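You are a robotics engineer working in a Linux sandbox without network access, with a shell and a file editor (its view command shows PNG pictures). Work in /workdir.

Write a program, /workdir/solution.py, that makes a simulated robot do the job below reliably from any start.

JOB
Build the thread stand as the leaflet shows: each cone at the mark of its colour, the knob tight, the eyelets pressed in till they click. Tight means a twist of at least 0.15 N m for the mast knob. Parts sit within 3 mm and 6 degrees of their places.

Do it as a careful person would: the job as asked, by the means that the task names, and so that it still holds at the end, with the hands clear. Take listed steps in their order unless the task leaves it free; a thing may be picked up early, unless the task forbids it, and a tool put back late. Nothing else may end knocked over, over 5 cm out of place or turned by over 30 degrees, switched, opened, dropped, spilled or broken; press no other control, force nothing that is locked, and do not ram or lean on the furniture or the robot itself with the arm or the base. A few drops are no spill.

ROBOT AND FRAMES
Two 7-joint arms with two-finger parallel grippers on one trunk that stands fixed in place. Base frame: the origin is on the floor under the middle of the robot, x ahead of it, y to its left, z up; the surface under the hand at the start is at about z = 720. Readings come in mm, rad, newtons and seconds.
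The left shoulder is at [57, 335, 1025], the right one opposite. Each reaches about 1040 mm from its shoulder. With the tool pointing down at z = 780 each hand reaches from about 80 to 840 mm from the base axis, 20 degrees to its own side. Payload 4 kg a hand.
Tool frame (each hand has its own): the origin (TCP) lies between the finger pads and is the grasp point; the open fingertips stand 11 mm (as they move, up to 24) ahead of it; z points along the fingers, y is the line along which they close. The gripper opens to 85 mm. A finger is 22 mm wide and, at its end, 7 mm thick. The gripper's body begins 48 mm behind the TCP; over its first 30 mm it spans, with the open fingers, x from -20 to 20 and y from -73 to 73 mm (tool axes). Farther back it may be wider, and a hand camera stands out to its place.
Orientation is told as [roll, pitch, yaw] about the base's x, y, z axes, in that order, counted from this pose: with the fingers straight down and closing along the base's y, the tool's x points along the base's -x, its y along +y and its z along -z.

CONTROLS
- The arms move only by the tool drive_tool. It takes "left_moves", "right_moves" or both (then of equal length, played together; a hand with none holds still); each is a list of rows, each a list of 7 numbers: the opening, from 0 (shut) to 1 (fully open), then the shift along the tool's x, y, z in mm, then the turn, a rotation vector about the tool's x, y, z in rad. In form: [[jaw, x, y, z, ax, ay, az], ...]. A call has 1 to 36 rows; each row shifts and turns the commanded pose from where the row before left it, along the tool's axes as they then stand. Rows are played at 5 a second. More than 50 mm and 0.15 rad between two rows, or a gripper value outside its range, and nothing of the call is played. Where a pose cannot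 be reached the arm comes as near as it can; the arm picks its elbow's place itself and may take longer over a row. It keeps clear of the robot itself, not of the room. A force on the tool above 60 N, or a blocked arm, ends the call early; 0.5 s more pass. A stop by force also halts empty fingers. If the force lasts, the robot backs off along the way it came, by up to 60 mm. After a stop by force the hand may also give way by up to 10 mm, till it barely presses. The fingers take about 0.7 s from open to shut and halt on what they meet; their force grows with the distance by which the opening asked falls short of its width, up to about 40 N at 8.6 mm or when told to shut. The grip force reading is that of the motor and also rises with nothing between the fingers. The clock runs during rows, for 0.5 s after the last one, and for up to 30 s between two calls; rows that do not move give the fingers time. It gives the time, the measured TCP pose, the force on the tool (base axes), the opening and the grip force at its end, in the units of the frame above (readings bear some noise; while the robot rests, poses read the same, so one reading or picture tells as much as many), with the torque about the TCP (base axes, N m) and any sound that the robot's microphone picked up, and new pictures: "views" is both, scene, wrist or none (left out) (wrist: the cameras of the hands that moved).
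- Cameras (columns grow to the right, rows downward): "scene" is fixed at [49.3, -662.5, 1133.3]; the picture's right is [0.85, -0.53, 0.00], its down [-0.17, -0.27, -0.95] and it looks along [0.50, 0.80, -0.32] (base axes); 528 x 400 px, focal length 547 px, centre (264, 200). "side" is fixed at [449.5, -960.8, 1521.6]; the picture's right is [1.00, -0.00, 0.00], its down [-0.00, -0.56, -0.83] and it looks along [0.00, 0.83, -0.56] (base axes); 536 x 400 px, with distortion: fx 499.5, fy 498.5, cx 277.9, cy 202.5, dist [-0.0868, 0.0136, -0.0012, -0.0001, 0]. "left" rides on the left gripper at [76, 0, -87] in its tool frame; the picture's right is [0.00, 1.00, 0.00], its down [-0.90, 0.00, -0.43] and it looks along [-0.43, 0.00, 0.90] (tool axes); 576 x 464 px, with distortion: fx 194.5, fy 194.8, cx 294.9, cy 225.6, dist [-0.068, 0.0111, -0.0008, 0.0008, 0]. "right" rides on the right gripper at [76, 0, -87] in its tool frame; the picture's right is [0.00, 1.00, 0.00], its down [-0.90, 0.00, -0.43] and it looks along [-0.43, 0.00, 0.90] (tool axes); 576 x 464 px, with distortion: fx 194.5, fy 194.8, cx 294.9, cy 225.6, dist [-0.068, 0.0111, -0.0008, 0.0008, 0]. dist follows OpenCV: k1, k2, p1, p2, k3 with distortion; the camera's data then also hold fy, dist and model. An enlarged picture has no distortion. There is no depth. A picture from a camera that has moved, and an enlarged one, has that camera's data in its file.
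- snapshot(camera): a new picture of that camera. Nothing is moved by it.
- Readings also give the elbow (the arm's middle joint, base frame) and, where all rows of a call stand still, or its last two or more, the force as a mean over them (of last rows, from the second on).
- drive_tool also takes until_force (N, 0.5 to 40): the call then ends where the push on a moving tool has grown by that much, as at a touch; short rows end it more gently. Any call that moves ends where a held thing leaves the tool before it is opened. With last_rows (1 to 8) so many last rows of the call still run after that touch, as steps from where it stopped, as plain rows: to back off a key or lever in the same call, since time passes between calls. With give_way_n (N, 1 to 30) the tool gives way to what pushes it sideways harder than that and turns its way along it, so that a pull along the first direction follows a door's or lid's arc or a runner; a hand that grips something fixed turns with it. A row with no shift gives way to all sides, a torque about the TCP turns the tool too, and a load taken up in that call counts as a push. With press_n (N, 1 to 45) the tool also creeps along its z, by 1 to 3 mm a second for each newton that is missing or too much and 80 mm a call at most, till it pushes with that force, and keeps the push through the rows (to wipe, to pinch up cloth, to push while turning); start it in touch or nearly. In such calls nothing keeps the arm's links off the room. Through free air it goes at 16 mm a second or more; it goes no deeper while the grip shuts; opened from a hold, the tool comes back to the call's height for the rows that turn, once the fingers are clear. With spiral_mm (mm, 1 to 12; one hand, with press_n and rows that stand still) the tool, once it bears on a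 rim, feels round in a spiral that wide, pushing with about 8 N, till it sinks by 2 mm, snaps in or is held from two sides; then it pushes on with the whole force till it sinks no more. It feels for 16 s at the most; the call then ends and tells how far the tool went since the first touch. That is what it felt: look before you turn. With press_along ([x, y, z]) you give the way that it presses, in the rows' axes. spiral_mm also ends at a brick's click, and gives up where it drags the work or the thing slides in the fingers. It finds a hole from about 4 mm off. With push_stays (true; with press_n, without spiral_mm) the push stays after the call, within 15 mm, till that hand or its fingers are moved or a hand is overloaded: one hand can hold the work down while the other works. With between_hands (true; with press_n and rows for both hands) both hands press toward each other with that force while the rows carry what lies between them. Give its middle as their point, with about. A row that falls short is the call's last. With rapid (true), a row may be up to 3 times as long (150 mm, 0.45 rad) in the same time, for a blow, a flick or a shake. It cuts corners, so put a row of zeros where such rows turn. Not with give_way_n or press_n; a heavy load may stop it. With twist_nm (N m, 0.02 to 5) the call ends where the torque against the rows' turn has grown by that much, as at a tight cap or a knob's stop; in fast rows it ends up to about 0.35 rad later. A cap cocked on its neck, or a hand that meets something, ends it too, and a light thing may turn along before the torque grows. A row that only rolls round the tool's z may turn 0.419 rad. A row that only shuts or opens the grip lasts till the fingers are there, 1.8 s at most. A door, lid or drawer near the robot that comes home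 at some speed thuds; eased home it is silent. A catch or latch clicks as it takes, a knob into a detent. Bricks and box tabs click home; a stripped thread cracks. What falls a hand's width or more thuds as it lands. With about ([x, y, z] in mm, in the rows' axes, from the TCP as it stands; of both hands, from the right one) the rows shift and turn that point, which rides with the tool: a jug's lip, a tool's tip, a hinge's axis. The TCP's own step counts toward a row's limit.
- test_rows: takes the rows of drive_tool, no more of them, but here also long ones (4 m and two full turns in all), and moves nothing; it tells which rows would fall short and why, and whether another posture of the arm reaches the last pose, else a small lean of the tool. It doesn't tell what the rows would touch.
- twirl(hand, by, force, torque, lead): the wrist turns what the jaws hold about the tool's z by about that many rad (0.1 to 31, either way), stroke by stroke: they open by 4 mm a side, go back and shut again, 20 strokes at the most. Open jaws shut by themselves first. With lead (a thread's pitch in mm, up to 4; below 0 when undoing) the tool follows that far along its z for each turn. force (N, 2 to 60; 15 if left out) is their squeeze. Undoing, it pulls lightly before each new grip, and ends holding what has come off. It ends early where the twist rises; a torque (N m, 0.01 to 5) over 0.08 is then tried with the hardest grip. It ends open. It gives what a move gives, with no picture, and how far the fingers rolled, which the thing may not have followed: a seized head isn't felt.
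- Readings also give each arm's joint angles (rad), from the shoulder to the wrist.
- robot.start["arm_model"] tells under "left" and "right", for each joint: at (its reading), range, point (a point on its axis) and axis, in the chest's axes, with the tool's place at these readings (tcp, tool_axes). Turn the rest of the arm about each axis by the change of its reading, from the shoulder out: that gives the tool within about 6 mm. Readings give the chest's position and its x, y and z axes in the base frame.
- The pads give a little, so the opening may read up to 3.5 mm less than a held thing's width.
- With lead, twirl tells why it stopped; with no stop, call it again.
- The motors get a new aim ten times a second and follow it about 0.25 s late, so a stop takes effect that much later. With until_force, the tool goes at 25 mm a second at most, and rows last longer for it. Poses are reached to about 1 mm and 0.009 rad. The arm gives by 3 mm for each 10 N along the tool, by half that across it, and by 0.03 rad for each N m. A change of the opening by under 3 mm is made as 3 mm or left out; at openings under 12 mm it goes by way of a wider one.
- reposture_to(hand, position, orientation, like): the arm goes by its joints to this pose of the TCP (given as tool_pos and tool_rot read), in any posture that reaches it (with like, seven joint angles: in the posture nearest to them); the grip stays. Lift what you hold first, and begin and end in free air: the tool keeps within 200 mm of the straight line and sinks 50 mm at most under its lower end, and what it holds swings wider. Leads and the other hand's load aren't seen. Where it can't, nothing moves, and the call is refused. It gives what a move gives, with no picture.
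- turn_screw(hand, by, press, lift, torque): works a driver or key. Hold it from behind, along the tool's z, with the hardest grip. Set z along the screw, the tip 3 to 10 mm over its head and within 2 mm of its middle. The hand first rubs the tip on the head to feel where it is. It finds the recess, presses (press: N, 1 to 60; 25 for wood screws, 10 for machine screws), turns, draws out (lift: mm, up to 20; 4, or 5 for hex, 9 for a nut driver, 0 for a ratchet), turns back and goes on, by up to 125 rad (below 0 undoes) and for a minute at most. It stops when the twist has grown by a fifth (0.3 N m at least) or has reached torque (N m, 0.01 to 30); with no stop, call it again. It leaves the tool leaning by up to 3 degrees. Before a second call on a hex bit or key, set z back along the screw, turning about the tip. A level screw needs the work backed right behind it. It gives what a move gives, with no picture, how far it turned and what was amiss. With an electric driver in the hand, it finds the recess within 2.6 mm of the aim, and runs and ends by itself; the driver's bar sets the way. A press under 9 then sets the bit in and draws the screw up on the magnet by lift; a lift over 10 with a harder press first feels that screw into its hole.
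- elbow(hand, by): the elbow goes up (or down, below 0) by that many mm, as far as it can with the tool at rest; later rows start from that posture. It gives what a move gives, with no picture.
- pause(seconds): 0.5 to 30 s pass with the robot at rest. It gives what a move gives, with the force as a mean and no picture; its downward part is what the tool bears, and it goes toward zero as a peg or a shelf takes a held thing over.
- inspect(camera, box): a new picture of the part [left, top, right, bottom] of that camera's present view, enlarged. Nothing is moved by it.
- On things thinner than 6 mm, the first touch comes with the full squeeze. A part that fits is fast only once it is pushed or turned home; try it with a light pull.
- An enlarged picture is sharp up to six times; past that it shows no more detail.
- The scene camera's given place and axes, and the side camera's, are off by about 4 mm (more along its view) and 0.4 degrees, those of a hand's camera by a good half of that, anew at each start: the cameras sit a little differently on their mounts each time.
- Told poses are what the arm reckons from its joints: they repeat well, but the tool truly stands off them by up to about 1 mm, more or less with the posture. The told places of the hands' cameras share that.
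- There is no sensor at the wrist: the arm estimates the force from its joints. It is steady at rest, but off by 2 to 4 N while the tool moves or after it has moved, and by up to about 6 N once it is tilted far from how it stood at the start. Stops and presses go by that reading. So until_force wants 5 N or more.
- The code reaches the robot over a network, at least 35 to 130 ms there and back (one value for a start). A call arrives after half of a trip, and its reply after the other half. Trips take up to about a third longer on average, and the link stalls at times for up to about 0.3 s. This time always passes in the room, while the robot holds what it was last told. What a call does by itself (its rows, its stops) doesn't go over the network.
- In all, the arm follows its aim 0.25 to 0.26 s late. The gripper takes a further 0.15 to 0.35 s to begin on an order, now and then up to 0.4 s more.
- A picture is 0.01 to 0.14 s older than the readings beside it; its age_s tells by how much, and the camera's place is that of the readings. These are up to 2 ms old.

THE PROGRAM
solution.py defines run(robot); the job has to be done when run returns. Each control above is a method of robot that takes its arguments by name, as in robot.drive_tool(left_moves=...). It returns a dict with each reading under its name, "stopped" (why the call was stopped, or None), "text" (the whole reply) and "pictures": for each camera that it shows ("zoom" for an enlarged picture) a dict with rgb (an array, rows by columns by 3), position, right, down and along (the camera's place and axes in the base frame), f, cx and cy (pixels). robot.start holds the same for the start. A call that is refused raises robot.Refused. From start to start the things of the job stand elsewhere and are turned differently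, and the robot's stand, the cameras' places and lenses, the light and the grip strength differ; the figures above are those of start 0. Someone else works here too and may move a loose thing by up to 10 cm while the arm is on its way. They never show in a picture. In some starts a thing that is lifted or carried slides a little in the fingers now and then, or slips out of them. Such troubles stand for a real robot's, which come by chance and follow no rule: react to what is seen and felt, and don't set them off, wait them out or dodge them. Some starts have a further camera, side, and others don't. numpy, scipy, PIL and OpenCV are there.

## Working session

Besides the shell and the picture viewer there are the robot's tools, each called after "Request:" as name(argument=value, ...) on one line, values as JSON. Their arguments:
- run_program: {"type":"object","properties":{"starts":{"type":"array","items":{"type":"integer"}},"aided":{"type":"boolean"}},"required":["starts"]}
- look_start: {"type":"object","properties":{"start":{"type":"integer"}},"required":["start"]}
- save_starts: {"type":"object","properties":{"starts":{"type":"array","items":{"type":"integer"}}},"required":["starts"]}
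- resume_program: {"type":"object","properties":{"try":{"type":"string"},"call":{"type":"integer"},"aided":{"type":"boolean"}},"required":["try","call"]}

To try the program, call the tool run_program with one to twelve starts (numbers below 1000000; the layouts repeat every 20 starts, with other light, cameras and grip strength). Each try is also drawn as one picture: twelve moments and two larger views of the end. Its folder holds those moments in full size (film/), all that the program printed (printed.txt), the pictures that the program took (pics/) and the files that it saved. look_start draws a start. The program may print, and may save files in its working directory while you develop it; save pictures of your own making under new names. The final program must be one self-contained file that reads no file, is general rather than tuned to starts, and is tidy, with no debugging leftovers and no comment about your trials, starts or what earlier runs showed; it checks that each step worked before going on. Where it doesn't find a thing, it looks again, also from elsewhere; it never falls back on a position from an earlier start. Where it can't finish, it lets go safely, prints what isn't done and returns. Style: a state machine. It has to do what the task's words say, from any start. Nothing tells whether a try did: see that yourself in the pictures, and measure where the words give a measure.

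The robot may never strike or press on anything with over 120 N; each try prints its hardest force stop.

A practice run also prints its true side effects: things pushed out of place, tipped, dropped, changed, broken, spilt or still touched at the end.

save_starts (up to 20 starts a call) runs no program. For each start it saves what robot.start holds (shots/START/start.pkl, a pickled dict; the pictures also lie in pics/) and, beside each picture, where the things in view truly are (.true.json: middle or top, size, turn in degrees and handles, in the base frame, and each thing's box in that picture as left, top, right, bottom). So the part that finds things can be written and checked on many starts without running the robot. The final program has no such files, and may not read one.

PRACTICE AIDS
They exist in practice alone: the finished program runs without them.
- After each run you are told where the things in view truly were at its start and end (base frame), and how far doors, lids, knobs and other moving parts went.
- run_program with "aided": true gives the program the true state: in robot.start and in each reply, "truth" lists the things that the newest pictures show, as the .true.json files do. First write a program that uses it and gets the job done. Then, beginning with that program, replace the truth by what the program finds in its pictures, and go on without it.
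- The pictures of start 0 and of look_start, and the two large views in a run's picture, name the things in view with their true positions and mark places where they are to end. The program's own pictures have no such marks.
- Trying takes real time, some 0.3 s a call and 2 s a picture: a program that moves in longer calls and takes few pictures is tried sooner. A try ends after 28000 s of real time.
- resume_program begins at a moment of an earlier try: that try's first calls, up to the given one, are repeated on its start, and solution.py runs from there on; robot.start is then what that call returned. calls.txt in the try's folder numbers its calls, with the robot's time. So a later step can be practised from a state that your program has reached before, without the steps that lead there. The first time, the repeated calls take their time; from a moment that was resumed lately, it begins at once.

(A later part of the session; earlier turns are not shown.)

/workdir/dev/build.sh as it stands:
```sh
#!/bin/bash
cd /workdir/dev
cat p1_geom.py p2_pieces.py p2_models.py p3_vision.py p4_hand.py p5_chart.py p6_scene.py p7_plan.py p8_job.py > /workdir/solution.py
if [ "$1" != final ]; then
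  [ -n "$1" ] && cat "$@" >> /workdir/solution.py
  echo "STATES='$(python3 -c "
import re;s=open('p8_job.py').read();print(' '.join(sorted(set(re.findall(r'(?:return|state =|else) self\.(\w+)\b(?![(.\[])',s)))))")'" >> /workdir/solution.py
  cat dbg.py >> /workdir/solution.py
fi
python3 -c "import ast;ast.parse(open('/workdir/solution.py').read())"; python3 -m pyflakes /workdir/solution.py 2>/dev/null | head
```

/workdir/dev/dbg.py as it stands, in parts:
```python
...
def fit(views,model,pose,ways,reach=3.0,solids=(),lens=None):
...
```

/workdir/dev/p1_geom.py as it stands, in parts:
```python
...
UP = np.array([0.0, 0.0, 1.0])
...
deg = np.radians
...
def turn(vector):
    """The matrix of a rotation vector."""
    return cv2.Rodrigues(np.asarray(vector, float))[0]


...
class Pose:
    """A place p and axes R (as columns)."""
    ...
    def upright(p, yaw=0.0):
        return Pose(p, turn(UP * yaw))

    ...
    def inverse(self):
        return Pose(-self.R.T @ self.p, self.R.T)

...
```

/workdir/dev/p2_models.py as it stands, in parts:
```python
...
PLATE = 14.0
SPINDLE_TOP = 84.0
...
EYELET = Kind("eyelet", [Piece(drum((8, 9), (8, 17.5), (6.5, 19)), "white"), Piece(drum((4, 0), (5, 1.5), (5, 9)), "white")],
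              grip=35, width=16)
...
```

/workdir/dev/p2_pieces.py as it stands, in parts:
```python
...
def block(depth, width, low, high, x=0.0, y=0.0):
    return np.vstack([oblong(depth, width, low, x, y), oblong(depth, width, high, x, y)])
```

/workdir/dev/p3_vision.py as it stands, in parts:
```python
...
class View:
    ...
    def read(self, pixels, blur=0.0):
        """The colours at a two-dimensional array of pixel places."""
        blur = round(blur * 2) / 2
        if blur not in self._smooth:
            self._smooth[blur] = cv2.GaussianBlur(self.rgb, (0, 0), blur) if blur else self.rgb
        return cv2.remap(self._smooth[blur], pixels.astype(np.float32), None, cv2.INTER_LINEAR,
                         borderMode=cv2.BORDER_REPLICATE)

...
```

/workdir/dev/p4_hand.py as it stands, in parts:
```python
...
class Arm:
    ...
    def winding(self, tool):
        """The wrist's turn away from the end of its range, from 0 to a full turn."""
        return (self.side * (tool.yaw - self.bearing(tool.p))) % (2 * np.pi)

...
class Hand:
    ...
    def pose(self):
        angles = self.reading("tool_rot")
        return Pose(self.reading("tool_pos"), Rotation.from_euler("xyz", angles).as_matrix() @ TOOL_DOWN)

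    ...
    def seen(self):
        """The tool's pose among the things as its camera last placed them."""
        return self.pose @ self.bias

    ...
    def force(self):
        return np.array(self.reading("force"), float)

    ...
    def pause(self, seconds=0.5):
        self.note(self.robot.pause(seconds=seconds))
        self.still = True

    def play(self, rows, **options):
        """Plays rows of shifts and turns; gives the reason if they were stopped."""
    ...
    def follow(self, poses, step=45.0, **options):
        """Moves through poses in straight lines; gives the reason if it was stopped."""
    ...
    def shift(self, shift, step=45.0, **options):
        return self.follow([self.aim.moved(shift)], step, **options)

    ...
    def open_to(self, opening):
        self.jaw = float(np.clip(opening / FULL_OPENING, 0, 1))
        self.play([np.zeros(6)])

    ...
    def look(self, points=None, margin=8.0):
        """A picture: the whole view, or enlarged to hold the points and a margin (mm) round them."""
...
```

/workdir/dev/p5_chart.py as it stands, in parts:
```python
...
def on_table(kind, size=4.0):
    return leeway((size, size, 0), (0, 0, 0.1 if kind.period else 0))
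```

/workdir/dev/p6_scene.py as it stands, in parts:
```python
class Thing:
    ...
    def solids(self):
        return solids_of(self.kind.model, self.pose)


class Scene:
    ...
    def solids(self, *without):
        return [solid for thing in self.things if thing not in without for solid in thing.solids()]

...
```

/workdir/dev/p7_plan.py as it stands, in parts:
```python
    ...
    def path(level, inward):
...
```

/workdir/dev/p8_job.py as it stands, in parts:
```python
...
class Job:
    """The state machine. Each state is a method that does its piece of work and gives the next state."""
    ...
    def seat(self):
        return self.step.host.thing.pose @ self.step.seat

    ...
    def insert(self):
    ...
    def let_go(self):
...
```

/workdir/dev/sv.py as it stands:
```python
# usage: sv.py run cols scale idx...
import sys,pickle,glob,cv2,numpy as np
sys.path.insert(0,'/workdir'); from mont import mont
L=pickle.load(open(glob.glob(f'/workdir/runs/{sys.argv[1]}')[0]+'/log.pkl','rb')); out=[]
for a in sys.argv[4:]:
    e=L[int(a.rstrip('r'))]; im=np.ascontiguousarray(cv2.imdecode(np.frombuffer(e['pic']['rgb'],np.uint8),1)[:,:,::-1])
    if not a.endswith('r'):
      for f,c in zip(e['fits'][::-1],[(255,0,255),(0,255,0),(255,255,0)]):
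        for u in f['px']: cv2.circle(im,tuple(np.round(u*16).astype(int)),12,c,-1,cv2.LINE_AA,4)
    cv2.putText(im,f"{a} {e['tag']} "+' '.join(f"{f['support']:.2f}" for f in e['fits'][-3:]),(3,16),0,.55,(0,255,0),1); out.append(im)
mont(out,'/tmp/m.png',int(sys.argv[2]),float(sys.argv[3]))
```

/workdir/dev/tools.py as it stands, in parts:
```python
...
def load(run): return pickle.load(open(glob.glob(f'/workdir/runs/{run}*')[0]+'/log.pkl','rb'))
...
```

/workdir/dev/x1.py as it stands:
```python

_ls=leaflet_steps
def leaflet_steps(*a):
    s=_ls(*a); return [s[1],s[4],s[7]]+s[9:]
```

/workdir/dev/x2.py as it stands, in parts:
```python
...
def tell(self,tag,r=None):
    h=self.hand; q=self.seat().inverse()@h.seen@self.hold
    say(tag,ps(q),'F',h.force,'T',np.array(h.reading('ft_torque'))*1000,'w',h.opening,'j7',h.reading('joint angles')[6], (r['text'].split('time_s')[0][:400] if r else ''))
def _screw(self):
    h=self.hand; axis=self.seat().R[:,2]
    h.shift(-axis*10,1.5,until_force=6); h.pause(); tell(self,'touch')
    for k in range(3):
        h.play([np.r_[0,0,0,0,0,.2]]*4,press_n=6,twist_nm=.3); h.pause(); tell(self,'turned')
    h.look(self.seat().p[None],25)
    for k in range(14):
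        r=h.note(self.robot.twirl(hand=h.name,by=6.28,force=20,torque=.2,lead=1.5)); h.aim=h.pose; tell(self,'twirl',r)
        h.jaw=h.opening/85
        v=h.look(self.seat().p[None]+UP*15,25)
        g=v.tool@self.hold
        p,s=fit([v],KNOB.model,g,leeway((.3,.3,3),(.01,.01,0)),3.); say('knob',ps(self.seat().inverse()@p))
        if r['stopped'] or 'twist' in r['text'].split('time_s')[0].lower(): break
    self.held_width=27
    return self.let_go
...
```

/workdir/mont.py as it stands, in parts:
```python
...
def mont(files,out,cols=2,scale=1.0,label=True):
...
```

Request:
resume_program(try="011_start2", call=318)

```text
start 2: the program ran to its end; ended at 876 s after 186 calls; force stops 0; side effects: none; picture: runs/012_start2/film.png
truly, at the start (base frame, mm): thread stand base middle [495.0, -74.0, 762.0], turned -88.0 degrees; rubber pad middle [336.0, 178.0, 724.0], turned 177.0 degrees; cone holder middle [299.0, -353.0, 740.0], turned -132.0 degrees; blue thread cone middle [438.0, 163.0, 774.0], turned -110.0 degrees; rubber pad middle [332.0, 72.0, 724.0], turned 126.0 degrees; cone holder middle [274.0, -156.0, 740.0], turned -126.0 degrees; red thread cone middle [531.0, 177.0, 774.0], turned -93.0 degrees; rubber pad middle [253.0, 167.0, 724.0], turned 23.0 degrees; cone holder middle [303.0, -275.0, 740.0], turned -94.0 degrees; yellow thread cone middle [549.0, 99.0, 774.0], turned -89.0 degrees; lower mast middle [502.0, -300.0, 787.0], turned -104.0 degrees; mast coupler middle [371.0, -213.0, 752.0], turned -115.0 degrees; threaded mast middle [547.0, -311.0, 798.0], turned -104.0 degrees; guide arm middle [362.0, -82.0, 730.0], turned -91.0 degrees; mast knob middle [580.0, -400.0, 727.0], turned 26.0 degrees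; thread eyelet middle [393.0, -274.0, 752.0], turned -104.0 degrees
truly, at the end (base frame, mm): thread stand base middle [495.0, -74.0, 762.0], turned -88.0 degrees; rubber pad middle [484.0, -75.0, 738.0], turned 165.0 degrees; cone holder middle [299.0, -353.0, 740.0], turned -132.0 degrees; blue thread cone middle [438.0, 163.0, 774.0], turned -110.0 degrees; rubber pad middle [332.0, 72.0, 724.0], turned 126.0 degrees; cone holder middle [484.0, -74.0, 763.0], turned -124.0 degrees; red thread cone middle [484.0, -74.0, 797.0], turned -152.0 degrees; rubber pad middle [253.0, 167.0, 724.0], turned 23.0 degrees; cone holder middle [303.0, -275.0, 740.0], turned -94.0 degrees; yellow thread cone middle [549.0, 99.0, 774.0], turned -89.0 degrees; lower mast middle [538.0, -73.0, 794.0], turned 92.0 degrees; mast coupler middle [537.0, -74.0, 856.0], turned -178.0 degrees; threaded mast middle [534.0, -74.0, 929.0], turned -88.0 degrees; guide arm middle [505.0, -75.0, 977.0], turned -89.0 degrees; mast knob middle [531.0, -74.0, 995.0], turned 64.0 degrees; thread eyelet middle [480.0, -153.0, 976.0], turned -89.0 degrees
```

```bash
cd /workdir; grep -v 'settle' runs/012_start2/log.txt | cut -c1-330
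```

```text
[320 461s] wake 
[320 461s] choose 
[320 461s] approach:knob right [ 580.  -401.   746.5] yaw -60.0 tilt 0.0 seat_yaw -300
[325 471s]   fit v[0] sup 1.00 n 175 moved [-0.   -0.33  0.  ] [0. 0. 0.]
[325 471s] grip:knob 
[332 480s] carry:knob w 28.0 F [1.3 1.5 1.7] hold [-0.13 -0.22 26.68]
[333 484s] line_up:knob 
[335 486s]   fit v[1] sup 0.97 n 140 moved [0.22 0.1  0.06] [ 0.1  0.4 -0. ]
[336 486s]   fit v[2] sup 0.88 n 341 moved [ 0.74 -0.24  0.49] [ 0.  -0.8 -0. ]
[336 486s] host [533.04 -74.14 968.19] yaw 1.6 tilt 4.1 [ 0.05 -4.14  1.6 ]
[340 490s] insert:knob w 28.0 F [1.  0.5 0.8] hold [-0.35 -0.12 26.63]
[346 495s] screw:knob w 28.0 F [1.6 0.9 0.9] hold [-0.35 -0.12 26.63] inseat [ 0.14 -0.27 15.14] yaw 60.0 tilt 0.1
[348 498s] touch [-0.2  -0.13  5.55] yaw 60.0 tilt 0.1 F [1.3 2.  3.5] T [-110.  160.   90.] w 28.0 j7 2.15 
[350 501s] turned [-1.   -0.62  5.14] yaw 14.3 tilt 0.4 F [1.5 1.4 7. ] T [-310.  270.   50.] w 28.0 j7 1.44 
[352 504s] turned [-2.38 -0.9   5.03] yaw -31.7 tilt 0.5 F [1.2 1.7 4.5] T [ -60.  270. -100.] w 28.0 j7 0.731 
[354 507s] turned [-2.7   0.86  5.  ] yaw -77.6 tilt 0.8 F [0.8 1.4 4.8] T [-110.   10.   80.] w 28.0 j7 0.017 
[356 530s] twirl [-1.92  2.19  4.18] yaw 102.8 tilt 0.3 F [ 2.6  0.9 -0.4] T [130. 350.  80.] w 42.0 j7 -2.738 
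[358 531s]   fit v[4] sup 0.99 n 181 moved [ 0.89 -0.94  0.31] [0.5 0.6 0. ]
[358 531s] knob [0.33 0.27 4.43] yaw 102.8 tilt 0.7
[359 564s] twirl [-0.38  2.09  3.65] yaw 103.0 tilt 0.2 F [ 0.1  2.  -0.6] T [-270.  -70.  180.] w 42.0 j7 -2.649 
[361 564s]   fit v[5] sup 1.00 n 181 moved [ 1.13 -1.45 -0.49] [ 0.7  0.7 -0. ]
[361 564s] knob [0.55 0.38 3.29] yaw 102.9 tilt 0.7
[362 596s] twirl [-0.86  1.55  3.48] yaw 103.2 tilt 0.9 F [ 1.3  1.9 -0.3] T [-150.   90.  130.] w 41.6 j7 -2.651 
[364 597s]   fit v[6] sup 0.17 n 181 moved [ 0.33 -0.44 -0.99] [0.2 0.3 0. ]
[364 597s] knob [-0.63  1.23  2.22] yaw 103.1 tilt 0.4
[365 630s] twirl [-1.86  2.14  3.18] yaw 103.3 tilt 0.9 F [ 3.1 -0.2  1. ] T [130. 460. -10.] w 42.0 j7 -2.651 
[367 631s]   fit v[7] sup 0.15 n 181 moved [ 0.14 -0.18 -0.11] [0.1 0.2 0. ]
[367 631s] knob [-1.5   1.91  3.13] yaw 103.3 tilt 0.7
[368 662s] twirl [-1.13  3.05  3.45] yaw 103.4 tilt 1.3 F [ 3.2  0.9 -0.4] T [-30. 380. -60.] w 40.7 j7 -2.656 
[370 664s]   fit v[8] sup 0.10 n 181 moved [ 0.13 -0.19 -1.97] [0.1 0.1 0. ]
[370 664s] knob [-1.29  2.83  1.07] yaw 103.4 tilt 1.2
[371 664s]   STOP the twist at the wrist rose to the torque asked for F [1.2, 0.7, 2.3] at [528.2, -70.0, 1018.2]
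[371 705s] twirl [-1.13  5.2   3.35] yaw -141.8 tilt 2.1 F [1.2 0.7 2.3] T [ -80.  170. -110.] w 40.7 j7 -0.819 
[373 706s]   fit v[9] sup 0.04 n 181 moved [ 0.    0.01 -2.4 ] [-0.  0. -0.]
[373 706s] knob [-0.8   4.15  1.35] yaw -141.8 tilt 2.0
[373 706s] let_go:knob w 40.7 F [1.1 0.6 2.3] hold [-0.35 -0.12 26.63] inseat [-0.69  4.14  3.75] yaw -141.8 tilt 2.0
[377 709s]   fit v[10] sup 0.31 n 175 moved [-0.11 -3.2  -1.55] [ 0.2 -0.   0.1]
[377 709s] choose:knob local [-0.9   0.95 22.24] yaw -141.7 tilt 0.7
[377 709s] approach:eyelet right [ 393.  -274.5  778. ] yaw -28.6 tilt 0.0 seat_yaw 0
[381 720s]   fit v[11] sup 0.98 n 89 moved [ 0.45 -0.5   0.  ] [0. 0. 0.]
[381 720s] grip:eyelet 
[388 729s] carry:eyelet w 15.5 F [ 3.2  1.1 -0.4] hold [ 0.03 -0.36 35.22]
[389 732s] line_up:eyelet 
[391 733s]   fit v[12] sup 0.99 n 75 moved [ 1.51 -0.17 -1.12] [-0.4 -1.8 -0. ]
[392 733s]   fit v[13] sup 0.83 n 318 moved [ 1.22 -0.41  0.  ] [0.3 1.7 1. ]
[392 733s] host [534.26 -74.54 968.19] yaw 2.6 tilt 2.5 [ 0.43 -2.47  2.57]
[395 735s]   fit v[14] sup 0.97 n 75 moved [ 0.1  -0.03 -0.11] [-0.  -0.1  0. ]
[396 735s]   fit v[15] sup 0.82 n 332 moved [ 0.18  0.   -0.23] [-0.   0.4 -0. ]
[396 735s] host [534.44 -74.54 967.96] yaw 2.6 tilt 2.1 [ 0.4  -2.09  2.57]
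[398 737s] insert:eyelet w 15.5 F [ 2.3  2.1 -0.1] hold [-1.5  -0.21 36.56]
[402 742s] press:eyelet w 15.5 F [0.4 0.4 1.8] hold [-1.5  -0.21 36.56] inseat [-0.54  0.02 -1.59] yaw -1.1 tilt 0.2
[402 742s] in [-0.54  0.02 -1.59] yaw -1.1 tilt 0.2 F [0.4 0.4 1.8] T [ 50. -30. -20.] w 15.5 j7 2.4 
[403 744s] press 10 [-0.07 -1.68 -3.99] yaw -1.1 tilt 0.3 F [-2.2 -4.  10.4] T [-40. 160.  40.] w 15.5 j7 2.398 
[404 747s] press 15 [-0.41 -2.9  -5.57] yaw -1.1 tilt 0.4 F [-3.  -6.2 14.4] T [20. 90. 30.] w 15.5 j7 2.398 
[405 749s] press 20 [-0.5  -4.24 -7.45] yaw -1.2 tilt 0.6 F [-4.7 -9.8 19.6] T [  0. 300. -50.] w 15.5 j7 2.395 
[406 751s] press 25 [-1.22 -5.93 -9.01] yaw -1.2 tilt 0.7 F [ -5.5 -11.2  24.3] T [-290.  470.  -20.] w 15.5 j7 2.393 
[407 753s] press 30 [ -1.37  -6.57 -11.3 ] yaw -1.2 tilt 0.8 F [ -7.6 -13.1  30. ] T [-240.  400.  -30.] w 15.5 j7 2.393 
[408 755s] press 36 [ -0.96  -7.32 -12.1 ] yaw -1.2 tilt 0.9 F [ -9.5 -15.4  35.1] T [-220.  380.   40.] w 15.5 j7 2.395 
[409 756s] after [ -0.96  -7.32 -12.1 ] yaw -1.2 tilt 0.9 F [ -9.5 -15.4  35.1] T [-230.  390.   30.] w 15.5 j7 2.395 
[409 756s] let_go:eyelet w 15.5 F [ -9.5 -15.4  35.1] hold [-1.5  -0.21 36.56] inseat [ -0.96  -7.32 -12.1 ] yaw -1.2 tilt 0.9
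[413 762s]   fit v[16] sup 0.00 n 0 moved [0. 0. 0.] [0. 0. 0.]
[413 762s] choose:eyelet local [-54.96 -85.32 -11.1 ] yaw -1.2 tilt 0.9
[413 762s] approach:eyelet right [ 427.02 -282.73  778.  ] yaw -28.6 tilt 0.0 seat_yaw 0
[417 767s]   fit v[17] sup 0.99 n 88 moved [ 0.18 -0.39  0.  ] [0. 0. 0.]
[417 767s] grip:eyelet 
[426 777s] carry:eyelet w 15.5 F [ 0.5  1.  -0.6] hold [ 0.33  0.32 35.34]
[427 780s] line_up:eyelet 
[429 782s]   fit v[18] sup 0.97 n 74 moved [ 1.09 -0.73 -0.58] [-0.6 -1.6 -0. ]
[430 782s]   fit v[19] sup 0.83 n 274 moved [-1.69  0.51 -0.25] [-0.1 -0.1 -1.4]
[430 782s] host [532.76 -74.03 967.71] yaw 1.2 tilt 2.2 [ 0.24 -2.21  1.19]
[433 784s]   fit v[20] sup 0.97 n 74 moved [ 0.08 -0.1  -0.04] [-0.1 -0.3 -0. ]
[434 784s]   fit v[21] sup 0.81 n 276 moved [-0.12  0.1  -0.17] [-0.1 -0.  -0.1]
[434 784s] host [532.64 -73.93 967.54] yaw 1.1 tilt 2.2 [ 0.18 -2.22  1.12]
[434 784s] insert:eyelet w 15.5 F [2.3 0.6 0.6] hold [-0.97 -0.24 35.99]
[440 791s] press:eyelet w 15.5 F [-1.1 -0.2  3.3] hold [-0.97 -0.24 35.99] inseat [ 0.46  0.59 -0.6 ] yaw 1.2 tilt 0.5
[440 791s] in [ 0.46  0.59 -0.6 ] yaw 1.2 tilt 0.5 F [-1.1 -0.2  3.3] T [ 120. -150.  140.] w 15.5 j7 2.224 
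[441 793s] press 10 [-0.64  1.9  -2.16] yaw 1.3 tilt 0.6 F [-2.1 -1.2 10.7] T [220.  50.  60.] w 15.5 j7 2.22 
[442 795s] press 15 [-0.4   2.05 -2.87] yaw 1.3 tilt 0.5 F [-4.1 -0.9 14.3] T [120. -90.  60.] w 15.5 j7 2.22 
[443 797s] press 20 [-1.08  3.63 -3.45] yaw 1.4 tilt 0.7 F [-5.8 -0.9 19.4] T [100.  10.  30.] w 15.5 j7 2.217 
[444 800s] press 25 [-1.53  4.24 -5.03] yaw 1.5 tilt 0.7 F [-6.8 -0.5 24. ] T [-20.  90.  80.] w 15.5 j7 2.215 
[445 802s] press 30 [-2.44  4.4  -5.49] yaw 1.5 tilt 0.7 F [-7.5 -0.9 30.1] T [-70. 230.   0.] w 15.5 j7 2.211 
[446 804s] press 36 [-2.37  4.61 -5.79] yaw 1.5 tilt 0.8 F [-9.7 -1.3 35.9] T [-130.  250.  -10.] w 15.5 j7 2.211 
[447 805s] after [-2.37  4.52 -5.79] yaw 1.5 tilt 0.8 F [-9.6 -1.3 35.7] T [-130.  260.    0.] w 15.5 j7 2.211 
[447 805s] let_go:eyelet w 15.5 F [-9.6 -1.3 35.7] hold [-0.97 -0.24 35.99] inseat [-2.37  4.52 -5.79] yaw 1.5 tilt 0.8
[451 810s]   fit v[22] sup 0.15 n 62 moved [ 0.25 -0.46  0.98] [0. 0. 0.]
[451 810s] choose:eyelet local [-56.1    4.05  -3.82] yaw 1.5 tilt 0.8
[451 810s] approach:eyelet right [ 461.04 -290.96  778.  ] yaw -43.6 tilt 0.0 seat_yaw 15
[455 815s]   fit v[23] sup 1.00 n 89 moved [ 0.01 -0.26  0.  ] [0. 0. 0.]
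[455 815s] grip:eyelet 
[468 829s] carry:eyelet w 16.0 F [ 0.9  1.2 -0.3] hold [-0.33 -0.21 35.04]
[469 833s] line_up:eyelet 
[471 834s]   fit v[24] sup 1.00 n 75 moved [ 1.41 -0.28 -1.38] [-0.5 -1.9 -0. ]
[472 834s]   fit v[25] sup 0.71 n 238 moved [ 0.31 -5.73  0.06] [1.8 0.2 0. ]
[472 834s] host [532.95 -79.66 967.59] yaw 1.1 tilt 2.8 [ 1.94 -2.01  1.1 ]
[475 836s]   fit v[26] sup 1.00 n 72 moved [0.04 0.   0.03] [-0.  -0.1 -0. ]
[476 836s]   fit v[27] sup 0.78 n 235 moved [ 0.05 -0.34 -0.14] [ 0.2 -0.2  0.1]
[476 836s] host [533.   -80.   967.46] yaw 1.2 tilt 3.0 [ 2.1  -2.17  1.17]
[476 836s] insert:eyelet w 16.0 F [1.  1.3 0.9] hold [-1.74 -0.15 36.45]
[490 851s] press:eyelet w 16.0 F [0.4 2.5 3. ] hold [-1.74 -0.15 36.45] inseat [ 0.11  0.46 -1.39] yaw 14.8 tilt 0.2
[490 851s] in [ 0.11  0.46 -1.39] yaw 14.8 tilt 0.2 F [0.4 2.5 3. ] T [ 80. 130. -30.] w 16.0 j7 2.072 
[491 853s] press 10 [-1.03  3.68 -5.05] yaw 14.8 tilt 0.6 F [-1.   4.8  9.1] T [220. 240.  50.] w 16.0 j7 2.07 
[492 855s] press 15 [-2.67  6.66 -8.39] yaw 15.0 tilt 0.9 F [-3.8  7.7 14.3] T [150. 130. -40.] w 16.0 j7 2.066 
[493 857s] press 20 [ -3.25   8.82 -11.34] yaw 15.2 tilt 1.1 F [-5.2  9.5 19.8] T [ 70. 120.  50.] w 16.0 j7 2.063 
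[494 859s] press 25 [ -3.53  10.64 -13.29] yaw 15.2 tilt 1.1 F [-6.7 11.2 25.2] T [-320.   30.  -20.] w 16.0 j7 2.056 
[495 861s] press 30 [ -4.19  12.09 -14.61] yaw 15.1 tilt 1.2 F [-7.1 11.3 31.2] T [-420.  110. -130.] w 16.0 j7 2.047 
[496 864s] press 36 [ -4.37  13.12 -15.93] yaw 15.2 tilt 1.4 F [-8.7 13.1 36.1] T [-540.   20. -180.] w 16.0 j7 2.044 
[497 865s] after [ -4.37  13.12 -15.93] yaw 15.2 tilt 1.4 F [-8.6 13.  36.1] T [-540.   20. -180.] w 16.0 j7 2.044 
[497 865s] let_go:eyelet w 16.0 F [-8.6 13.  36.1] hold [-1.74 -0.15 36.45] inseat [ -4.37  13.12 -15.93] yaw 15.2 tilt 1.4
[501 870s]   fit v[28] sup 0.03 n 46 moved [ 0.12 -0.09  0.25] [0. 0. 0.]
[501 870s] choose:eyelet local [-58.25  91.04 -14.68] yaw 15.2 tilt 1.4
[501 870s] finish 
```

```bash
cd /workdir/dev; python3 sv.py 012_start2 4 0.6 3r 4 6 9 10 12 16r 19 22 25 27 28r; grep -n -i "click\|heard" -r ../runs/012_start2/*.txt | head; ls ../runs/012_start2/film; nproc
```

```text
00_0s.png
01_39s.png
02_78s.png
03_113s.png
04_161s.png
05_201s.png
06_285s.png
07_352s.png
08_485s.png
09_630s.png
10_824s.png
11_876s.png
2
```

View /tmp/m.png

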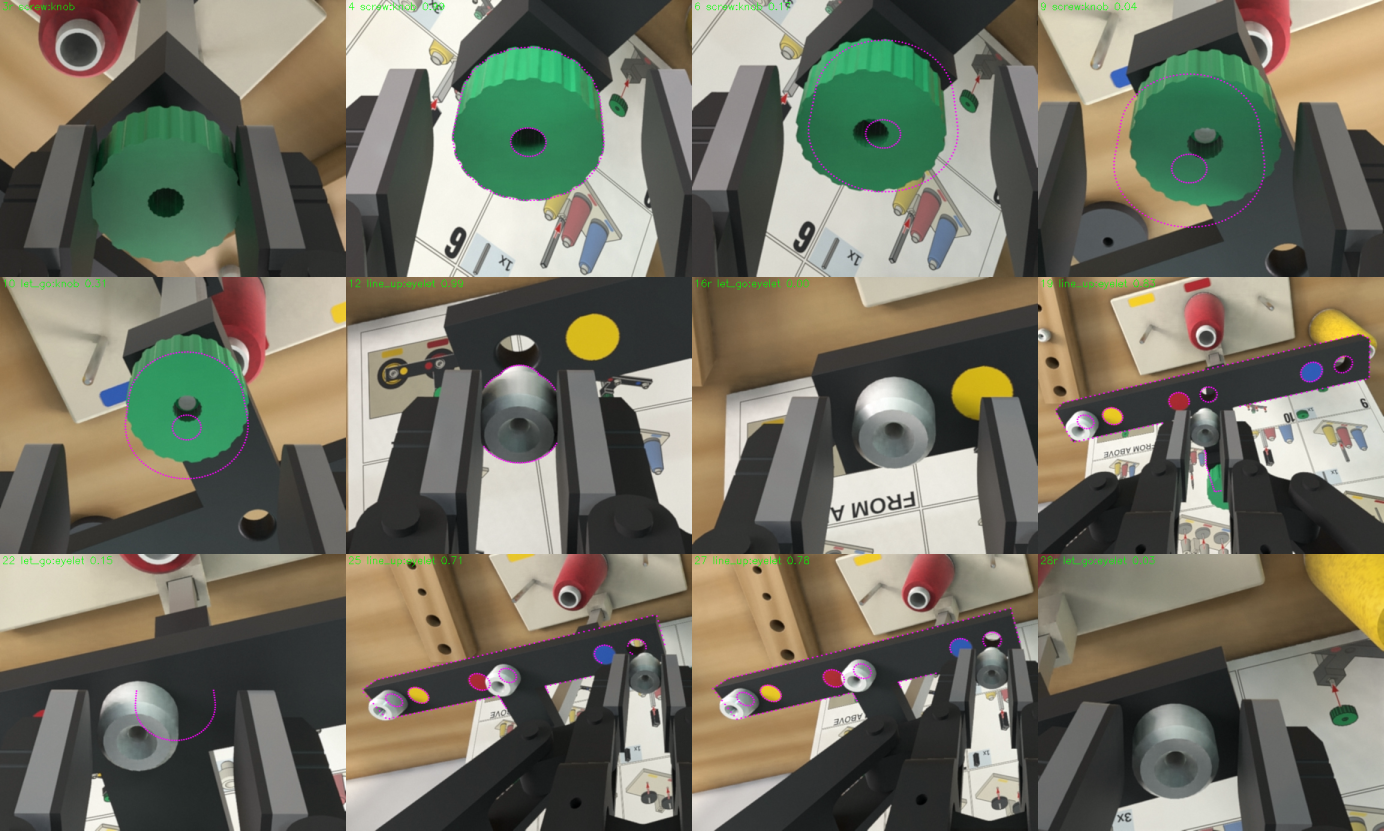

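View /workdir/runs/012_start2/film.png

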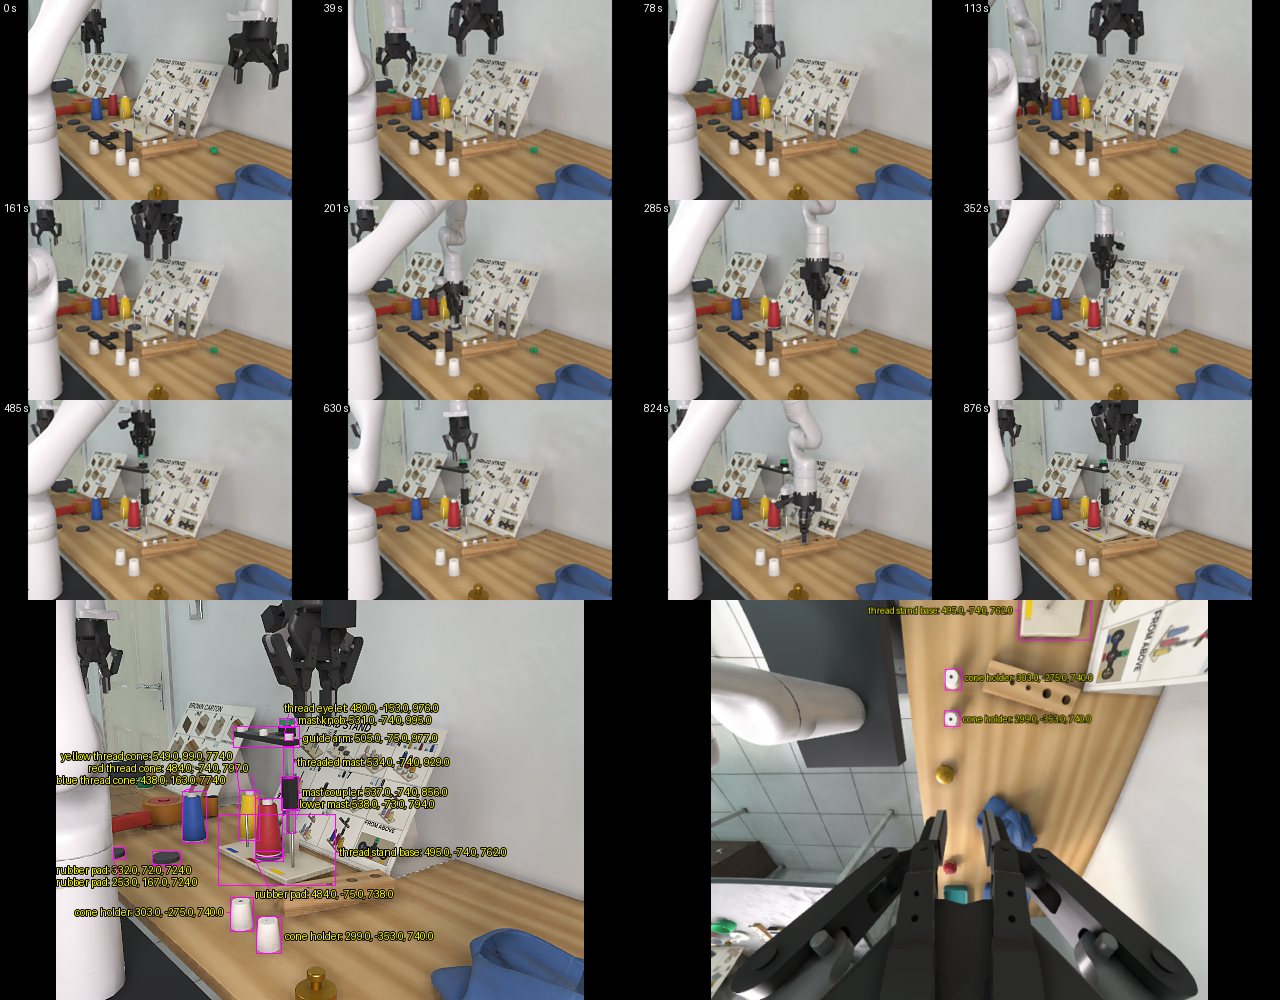

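```bash
cd /workdir/dev; python3 -c "
import pickle;s=pickle.load(open('/workdir/shots/2/start.pkl','rb'));print(s['arm_model']['right']['range'],list(s['pictures']))"
python3 - <<'E'
s=open('x2.py').read()
s=s[:s.index('def _screw')]
s+='''
SC=[0]
def scene_zoom(self,p,tag):
    c=self.robot.snapshot(camera='scene')['pictures']['scene'] if not SC[0] else SC[0]; SC[0]=c
    d=p-np.array(c['position']); u=c['cx']+c['f']*(d@c['right'])/(d@c['along']); v=c['cy']+c['f']*(d@c['down'])/(d@c['along'])
    z=self.robot.inspect(camera='scene',box=[int(u-44),int(v-33),int(u+44),int(v+33)])['pictures']['zoom']
    cv2.imwrite(f'z_{CALLS[0]}_{tag}.png',z['rgb'][:,:,::-1])
def roll(h,angle,step,dz=0,**o):
    n=int(np.ceil(abs(angle)/step)); s=h.play([np.r_[0,0,dz/n,0,0,angle/n]]*n,**o)
    h.aim=h.pose if s else h.aim@Pose((0,0,dz),turn(UP*angle)); return s
def _screw(self):
    h=self.hand; axis=self.seat().R[:,2]
    h.shift(-axis*12,1.5,until_force=6); h.pause(); tell(self,'touch')
    def room(sign):
        w=h.arm.winding(h.aim); return (deg(340)-w) if sign*h.side<0 else (w-deg(20))
    for k in range(4):
        a=room(1); roll(h,a,.41,a/6.28,twist_nm=.3); tell(self,f'stroke {a:.1f}')
        h.open_to(40); roll(h,-room(-1),.41); tell(self,'back'); h.open_to(25)
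    for k in range(5):
        a=room(1); s=roll(h,a,.1,a/6.28,twist_nm=.25); h.pause(); tell(self,f'slow {a:.1f}')
        if s: break
        h.open_to(40); roll(h,-room(-1),.41); h.open_to(25)
    h.open_to(40); h.pause(); tell(self,'open'); scene_zoom(self,self.seat().p,'knob')
    roll(h,-min(room(-1),2),.41); h.open_to(0); h.pause(); tell(self,'hard')
    for k in range(22):
        roll(h,.03 if k<12 else .06,.03); h.pause(); tell(self,'step')
        if 'crack' in h.heard: break
    h.open_to(40); h.pause(); tell(self,'open')
    b=self.scene.base; v=h.look(b.pose(block(118, 200, PLATE, SPINDLE_TOP, 10)))
    fit([v],b.kind.model,b.pose,on_table(b.kind),6.,self.scene.solids(b))
    self.held_width=27
    EYELET.grip=38
    return self.let_go
Job.screw=_screw
N=[0]
def _press(self):
    h=self.hand; axis=self.seat().R[:,2]; tell(self,'in'); N[0]+=1; h.heard=''
    p=self.seat().p+UP*10
    scene_zoom(self,p,'in')
    if N[0]!=2:
        h.open_to(28); h.shift(UP*18,10); scene_zoom(self,p,'free'); h.open_to(0)
        self.hold=Pose((0,0,24+19),self.hold.R); h.pause(); tell(self,'over')
        h.follow([(self.seat()@Pose.upright((0,0,3),(self.seat().inverse()@h.seen@self.hold).yaw))@self.hold.inverse()]); h.pause(); tell(self,'over')
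    for k in range(14):
        h.shift(-UP*1.5,.75); h.pause(); tell(self,'push')
        if 'click' in h.heard or h.force[2]>38: break
    scene_zoom(self,p,'pushed')
    h.shift(UP*(1.5*k-2),3); self.held_width=16
    self.let_go(); scene_zoom(self,p,'end')
    return self.choose if N[0]<2 else None
Job.press=_press
_ls2=leaflet_steps
def leaflet_steps(*a):
    s=_ls2(*a); s[-3],s[-2]=s[-2],s[-3]; return s
'''
open('x2.py','w').write(s)
E
./build.sh x1.py x2.py r.py
```

```text
[[-3.05433, 3.05433], [-2.19911, 2.19911], [-3.05433, 3.05433], [0.03491, 2.53073], [-3.05433, 3.05433], [-2.04204, 2.04204], [-3.05433, 3.05433]] ['scene', 'right', 'left', 'side']
```

Request:
resume_program(try="011_start2", call=318)

```text
start 2: the program ran to its end; ended at 788 s after 222 calls; force stops 0; side effects: none; picture: runs/013_start2/film.png
truly, at the start (base frame, mm): thread stand base middle [495.0, -74.0, 762.0], turned -88.0 degrees; rubber pad middle [336.0, 178.0, 724.0], turned 177.0 degrees; cone holder middle [299.0, -353.0, 740.0], turned -132.0 degrees; blue thread cone middle [438.0, 163.0, 774.0], turned -110.0 degrees; rubber pad middle [332.0, 72.0, 724.0], turned 126.0 degrees; cone holder middle [274.0, -156.0, 740.0], turned -126.0 degrees; red thread cone middle [531.0, 177.0, 774.0], turned -93.0 degrees; rubber pad middle [253.0, 167.0, 724.0], turned 23.0 degrees; cone holder middle [303.0, -275.0, 740.0], turned -94.0 degrees; yellow thread cone middle [549.0, 99.0, 774.0], turned -89.0 degrees; lower mast middle [502.0, -300.0, 787.0], turned -104.0 degrees; mast coupler middle [371.0, -213.0, 752.0], turned -115.0 degrees; threaded mast middle [547.0, -311.0, 798.0], turned -104.0 degrees; guide arm middle [362.0, -82.0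, 730.0], turned -91.0 degrees; mast knob middle [580.0, -400.0, 727.0], turned 26.0 degrees; thread eyelet middle [393.0, -274.0, 752.0], turned -104.0 degrees
truly, at the end (base frame, mm): thread stand base middle [495.0, -74.0, 762.0], turned -88.0 degrees; rubber pad middle [484.0, -75.0, 738.0], turned 165.0 degrees; cone holder middle [299.0, -353.0, 740.0], turned -132.0 degrees; blue thread cone middle [438.0, 163.0, 774.0], turned -110.0 degrees; rubber pad middle [332.0, 72.0, 724.0], turned 126.0 degrees; cone holder middle [484.0, -75.0, 763.0], turned -124.0 degrees; red thread cone middle [483.0, -74.0, 797.0], turned -152.0 degrees; rubber pad middle [253.0, 167.0, 724.0], turned 23.0 degrees; cone holder middle [303.0, -275.0, 740.0], turned -94.0 degrees; yellow thread cone middle [549.0, 99.0, 774.0], turned -89.0 degrees; lower mast middle [538.0, -73.0, 794.0], turned 92.0 degrees; mast coupler middle [537.0, -72.0, 856.0], turned -178.0 degrees; threaded mast middle [534.0, -70.0, 929.0], turned -88.0 degrees; guide arm middle [505.0, -70.0, 977.0], turned -89.0 degrees; mast knob middle [531.0, -69.0, 995.0], turned 46.0 degrees; thread eyelet middle [478.0, -70.0, 976.0], turned -89.0 degrees
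EXC GiveUp('stopped in row 4 (right hand): the held thing left the tool; the commanded pose is now the measured one') carry:eyelet
```

```bash
cd /workdir; grep -v 'settle' runs/013_start2/log.txt | sed -n '/screw:/,/Traceback/p' | cut -c1-200 | sed 's/ j7.*//; s/ tilt [0-9.]*//'; cd runs/013_start2; python3 -c "
import sys,glob,cv2;sys.path.insert(0,'/workdir');from mont import mont
f=sorted(glob.glob('z_*.png'));print(f);mont([cv2.imread(x) for x in f],'/tmp/m.png',3,.8)"
```

```text
[340 490s] screw:knob w 28.0 F [0.6 0.9 1.2] hold [-0.46 -0.01 26.75] inseat [-0.22 -0.08 14.64] yaw 59.9
[341 490s]   STOP stopped in row 9 (right hand): the force on the tool changed by as much as was asked; the  F [1.9, 0.4, 2.7] at [528.1, -73.0, 1020.3]
[342 493s] touch [-0.34 -0.13  5.73] yaw 59.9 F [2.3 0.4 1.7] T [220. 280.  70.] w 28.0
[343 499s] stroke 5.5 [-0.23  0.91  5.12] yaw 107.4 F [0.2 1.3 3.8] T [-20.  80.  60.] w 28.0
[345 505s] back [-0.3  -0.25  3.12] yaw 67.6 F [0.2 0.3 2.5] T [160. -50.  50.] w 40.0
[347 514s] stroke 5.6 [-0.2   0.74  3.43] yaw 107.2 F [4.1 0.6 2.2] T [ 90. 520.  50.] w 28.0
[349 521s] back [ 0.6  -0.81  2.69] yaw 67.4 F [ 2.1 -0.4 -0.5] T [180. 100. -10.] w 40.0
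[351 528s] stroke 5.6 [-0.11  0.4   1.82] yaw 107.3 F [2.  0.  0.6] T [200. 210.  70.] w 27.6
[353 535s] back [-0.13 -0.24  1.92] yaw 67.4 F [ 2.4  0.1 -0.5] T [190. 290. -10.] w 40.7
[355 543s] stroke 5.6 [0.07 0.83 0.71] yaw 107.3 F [1.2 1.3 3.7] T [-110.  190.   70.] w 27.2
[357 550s] back [ 0.08 -0.45  0.2 ] yaw 67.7 F [ 1.6  1.8 -0.4] T [-200.   90.  -80.] w 40.0
[361 567s] slow 5.6 [ 0.3   0.81 -0.1 ] yaw 107.8 F [2.2 0.5 1.1] T [110. 320.  20.] w 26.7
[367 590s] slow 5.6 [0.26 0.59 0.1 ] yaw 108.2 F [1.7 1.6 0.8] T [-130.  300.   90.] w 27.6
[373 613s] slow 5.6 [ 0.38  0.99 -0.61] yaw 108.6 F [2.7 1.3 0.5] T [-60. 170. 190.] w 26.5
[377 621s]   STOP stopped in row 9 (right hand): the torque grew by the amount asked; the commanded pose is  F [1.7, 1.4, 1.2] at [528.1, -72.4, 1014.2]
[378 625s] slow 5.6 [-1.03  0.6  -0.27] yaw 25.3 F [1.7 1.2 1.3] T [130. 140. 310.] w 27.6
[380 627s] open [-1.03  0.59 -0.17] yaw 25.0 F [1.5 0.9 1.2] T [ 90. 130. 160.] w 39.6
[385 631s] hard [-0.09  1.29  0.01] yaw 67.0 F [ 2.3 -0.5  1.2] T [210. 340. -40.] w 28.0
[387 632s] step [-0.44  1.41  0.03] yaw 65.4 F [2.1 0.4 1. ] T [160. 270. -90.] w 28.0
[389 634s] step [-0.56  1.63 -0.16] yaw 63.6 F [2.4 0.5 0.3] T [130. 300. -10.] w 28.0
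[391 636s] step [-0.48  1.58 -0.17] yaw 61.8 F [ 3.1  1.2 -0.1] T [ 80. 340.  70.] w 28.0
[393 638s] step [-0.71  1.33 -0.15] yaw 60.4 F [ 2.   1.7 -0.1] T [-210.  110.    0.] w 28.0
[395 640s] step [-0.53  1.18 -0.16] yaw 58.7 F [2.3 1.6 1. ] T [-180.   40.  -60.] w 28.0
[397 642s] step [-0.51  1.12 -0.17] yaw 56.8 F [ 1.7  0.9 -0.2] T [  0. 100.   0.] w 28.0
[399 643s] step [-0.33  1.15 -0.17] yaw 55.3 F [ 2.   0.4 -0.2] T [ 80.  90. 130.] w 28.0
[401 645s] step [-0.16  1.12 -0.18] yaw 53.5 F [2.6 0.  0.6] T [150.  90. 140.] w 28.0
[403 647s] step [0.13 1.09 0.  ] yaw 51.9 F [2.7 0.  1.4] T [170.  90. 120.] w 28.0
[405 649s] step [-0.05  0.75  0.01] yaw 50.4 F [2.6 0.6 1.6] T [180.  70. 170.] w 28.0
[407 651s] step [0.03 0.81 0.01] yaw 48.8 F [ 2.4 -0.5  1.1] T [280.   0. 160.] w 28.0
[409 652s] step [-0.25  1.16 -0.08] yaw 46.7 F [3.4 0.4 0.9] T [ 20. 270.  20.] w 28.0
[411 654s] step [-0.77  0.9  -0.15] yaw 43.6 F [3.  0.8 0.3] T [110. 250. 250.] w 28.0
[413 657s] step [-0.38  0.73 -0.18] yaw 39.8 F [3.1 0.  0.8] T [240. 320. 110.] w 27.6
[415 659s] step [-0.82  0.75 -0.06] yaw 36.2 F [2.8 0.1 1. ] T [150. 280. 100.] w 26.7
[417 661s] step [-0.8   0.86 -0.07] yaw 32.9 F [3.  0.6 0.6] T [200. 340. 210.] w 26.7
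[419 663s] step [-0.85  0.91 -0.07] yaw 29.6 F [1.5 1.3 0.2] T [ 20.  70. 230.] w 26.7
[421 665s] step [-1.11  0.82 -0.06] yaw 26.3 F [3.1 1.3 0.1] T [100. 230. 280.] w 26.5
[423 667s] step [-0.91  1.1  -0.27] yaw 22.9 F [3.1 1.4 0.2] T [ 10. 450. 320.] w 26.7
[425 669s] step [-0.62  0.55 -0.29] yaw 19.5 F [2.7 2.3 1.5] T [ 40. 220. 510.] w 26.7
[427 671s] step [-0.99  0.76 -0.38] yaw 16.2 F [3.7 2.8 0.5] T [-20. 260. 530.] w 26.7
[429 673s] step [-0.98  1.11 -0.08] yaw 12.8 F [3.6 3.1 0. ] T [-190.  340.  340.] w 26.7
[431 675s] open [-1.62  0.5   0.05] yaw 11.9 F [2.4 1.1 0.2] T [-90. 340. -60.] w 40.0
[432 675s]   fit v[3] sup 0.82 n 86 moved [-0.23 -0.27  0.  ] [0. 0. 0.]
[432 675s] let_go:knob w 40.0 F [2.4 1.1 0.2] hold [-0.46 -0.01 26.75] inseat [-1.17  0.94 -0.49] yaw 11.9
[436 678s]   fit v[4] sup 0.15 n 175 moved [ 0.62  1.72 -0.34] [-0.  0.  0.]
[436 678s] choose:knob local [-0.54  2.64 19.15] yaw 11.9
[436 678s] approach:eyelet right [ 393.  -274.5  781. ] yaw -28.6 seat_yaw 0
[440 685s]   fit v[5] sup 0.98 n 86 moved [ 0.45 -0.5   0.  ] [0. 0. 0.]
[444 689s] grip:eyelet 
[453 699s] carry:eyelet w 15.5 F [ 0.3  1.7 -0.1] hold [-0.43 -0.15 37.9 ]
[454 703s] line_up:eyelet 
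[456 704s]   fit v[6] sup 0.97 n 74 moved [ 1.32 -0.26 -0.97] [-0.5 -1.8 -0. ]
[457 704s]   fit v[7] sup 0.69 n 268 moved [ 0.49  4.51 -0.09] [-1.7  0.5 -0.5]
[457 704s] host [533.17 -69.63 968.2 ] yaw 1.1 [-1.68 -3.52  1.11]
[460 706s]   fit v[8] sup 0.97 n 75 moved [ 0.01 -0.02  0.03] [-0.1 -0.1 -0. ]
[461 706s]   fit v[9] sup 0.86 n 268 moved [-0.5   0.52 -0.12] [-0.4  0.7 -0.3]
[461 706s] host [532.66 -69.11 968.08] yaw 0.8 [-2.06 -2.83  0.88]
[463 709s] insert:eyelet w 15.5 F [-0.2  1.2  0.4] hold [-1.72 -0.12 38.92]
[477 723s] press:eyelet w 15.5 F [1.5 1.3 3.8] hold [-1.72 -0.12 38.92] inseat [-0.35  0.   -0.9 ] yaw -1.4
[477 723s] in [-0.35  0.   -0.9 ] yaw -1.4 F [1.5 1.3 3.8] T [-110.  220.  -70.] w 15.5
[483 728s] over [-1.16 -0.23 11.45] yaw -1.4 F [1.8 0.1 0.2] T [170. 130. -90.] w 0.0
[485 730s] over [ 0.56 -0.39  3.35] yaw -1.9 F [2.4 0.4 0.2] T [ 40. 250.  90.] w 0.0
[487 732s] push [ 0.59 -0.65  2.13] yaw -1.9 F [2.5 0.6 0.8] T [-40. 250.  60.] w 0.0
[489 734s] push [ 0.33 -0.49  0.75] yaw -1.9 F [2.4 1.  2.1] T [  0. 320.  60.] w 0.0
[491 736s] push [-0.09 -0.37  0.37] yaw -1.9 F [2.1 1.1 3.7] T [-10. 360.  50.] w 0.0
[493 738s] push [-0.1  -0.16  0.08] yaw -1.8 F [1.2 1.  5.7] T [ 50. 280.  40.] w 0.0
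[495 740s] push [-0.31 -0.2  -0.31] yaw -1.8 F [0.7 1.1 8.2] T [ 50. 300.   0.] w 0.0
[497 742s] push [-0.72 -0.28 -0.6 ] yaw -1.8 F [0.3 1.  9.5] T [ 40. 320.  20.] w 0.0
[499 744s] push [-1.04 -0.16 -0.98] yaw -1.8 F [-0.2  1.  10.7] T [  0. 320. -20.] w 0.0
[501 746s] push [-0.84  0.85 -1.35] yaw -1.8 F [-0.8  0.9 13.1] T [-30. 330. -40.] w 0.0
[503 748s] push [-1.37  0.87 -1.82] yaw -1.8 F [-1.3  1.1 14.6] T [-40. 350. -10.] w 0.0
[505 750s] push [-1.68  1.1  -2.5 ] yaw -1.8 F [-1.6  0.8 16.7] T [-20. 320. -40.] w 0.0
[507 752s] push [-1.58  0.9  -2.51] yaw -1.8 F [-2.3  0.8 18.4] T [-10. 340. -20.] w 0.0
[509 754s] push [-2.38  1.58 -3.05] yaw -1.7 F [-3.2  0.3 21.5] T [ -20.  400. -100.] w 0.0
[511 756s] push [-2.28  1.58 -3.06] yaw -1.7 F [-4.1  0.5 23.4] T [ -40.  430. -120.] w 0.0
[513 759s] push [-2.59  2.09 -3.22] yaw -1.7 F [-4.9  0.5 24.9] T [ -40.  400. -160.] w 0.0
[515 760s] let_go:eyelet w 0.0 F [1.2 0.6 1.3] hold [ 0.  0. 43.] inseat [ 0.93 -0.77  0.41] yaw -1.9
[519 764s]   fit v[10] sup 1.00 n 95 moved [-0.82 -1.06 -0.75] [ 0.1 -0.1  0. ]
[520 764s] choose:eyelet local [-53.95  -1.78   0.66] yaw -1.9
[520 764s] approach:eyelet right [ 427.02 -282.73  781.  ] yaw -28.6 seat_yaw 0
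[524 770s]   fit v[11] sup 0.99 n 89 moved [ 0.29 -0.58  0.  ] [0. 0. 0.]
[528 774s] grip:eyelet 
[539 786s] carry:eyelet w 15.3 F [ 2.8  0.2 -0.1] hold [ 0.13 -0.01 38.26]
[540 786s]   STOP stopped in row 4 (right hand): the held thing left the tool; the commanded pose is now the F [2.1, 1.6, 0.4] at [425.4, -282.3, 926.8]
[540 788s] Traceback (most recent call last):
['z_382_knob.png', 'z_478_in.png', 'z_481_free.png', 'z_514_pushed.png', 'z_520_end.png']
```

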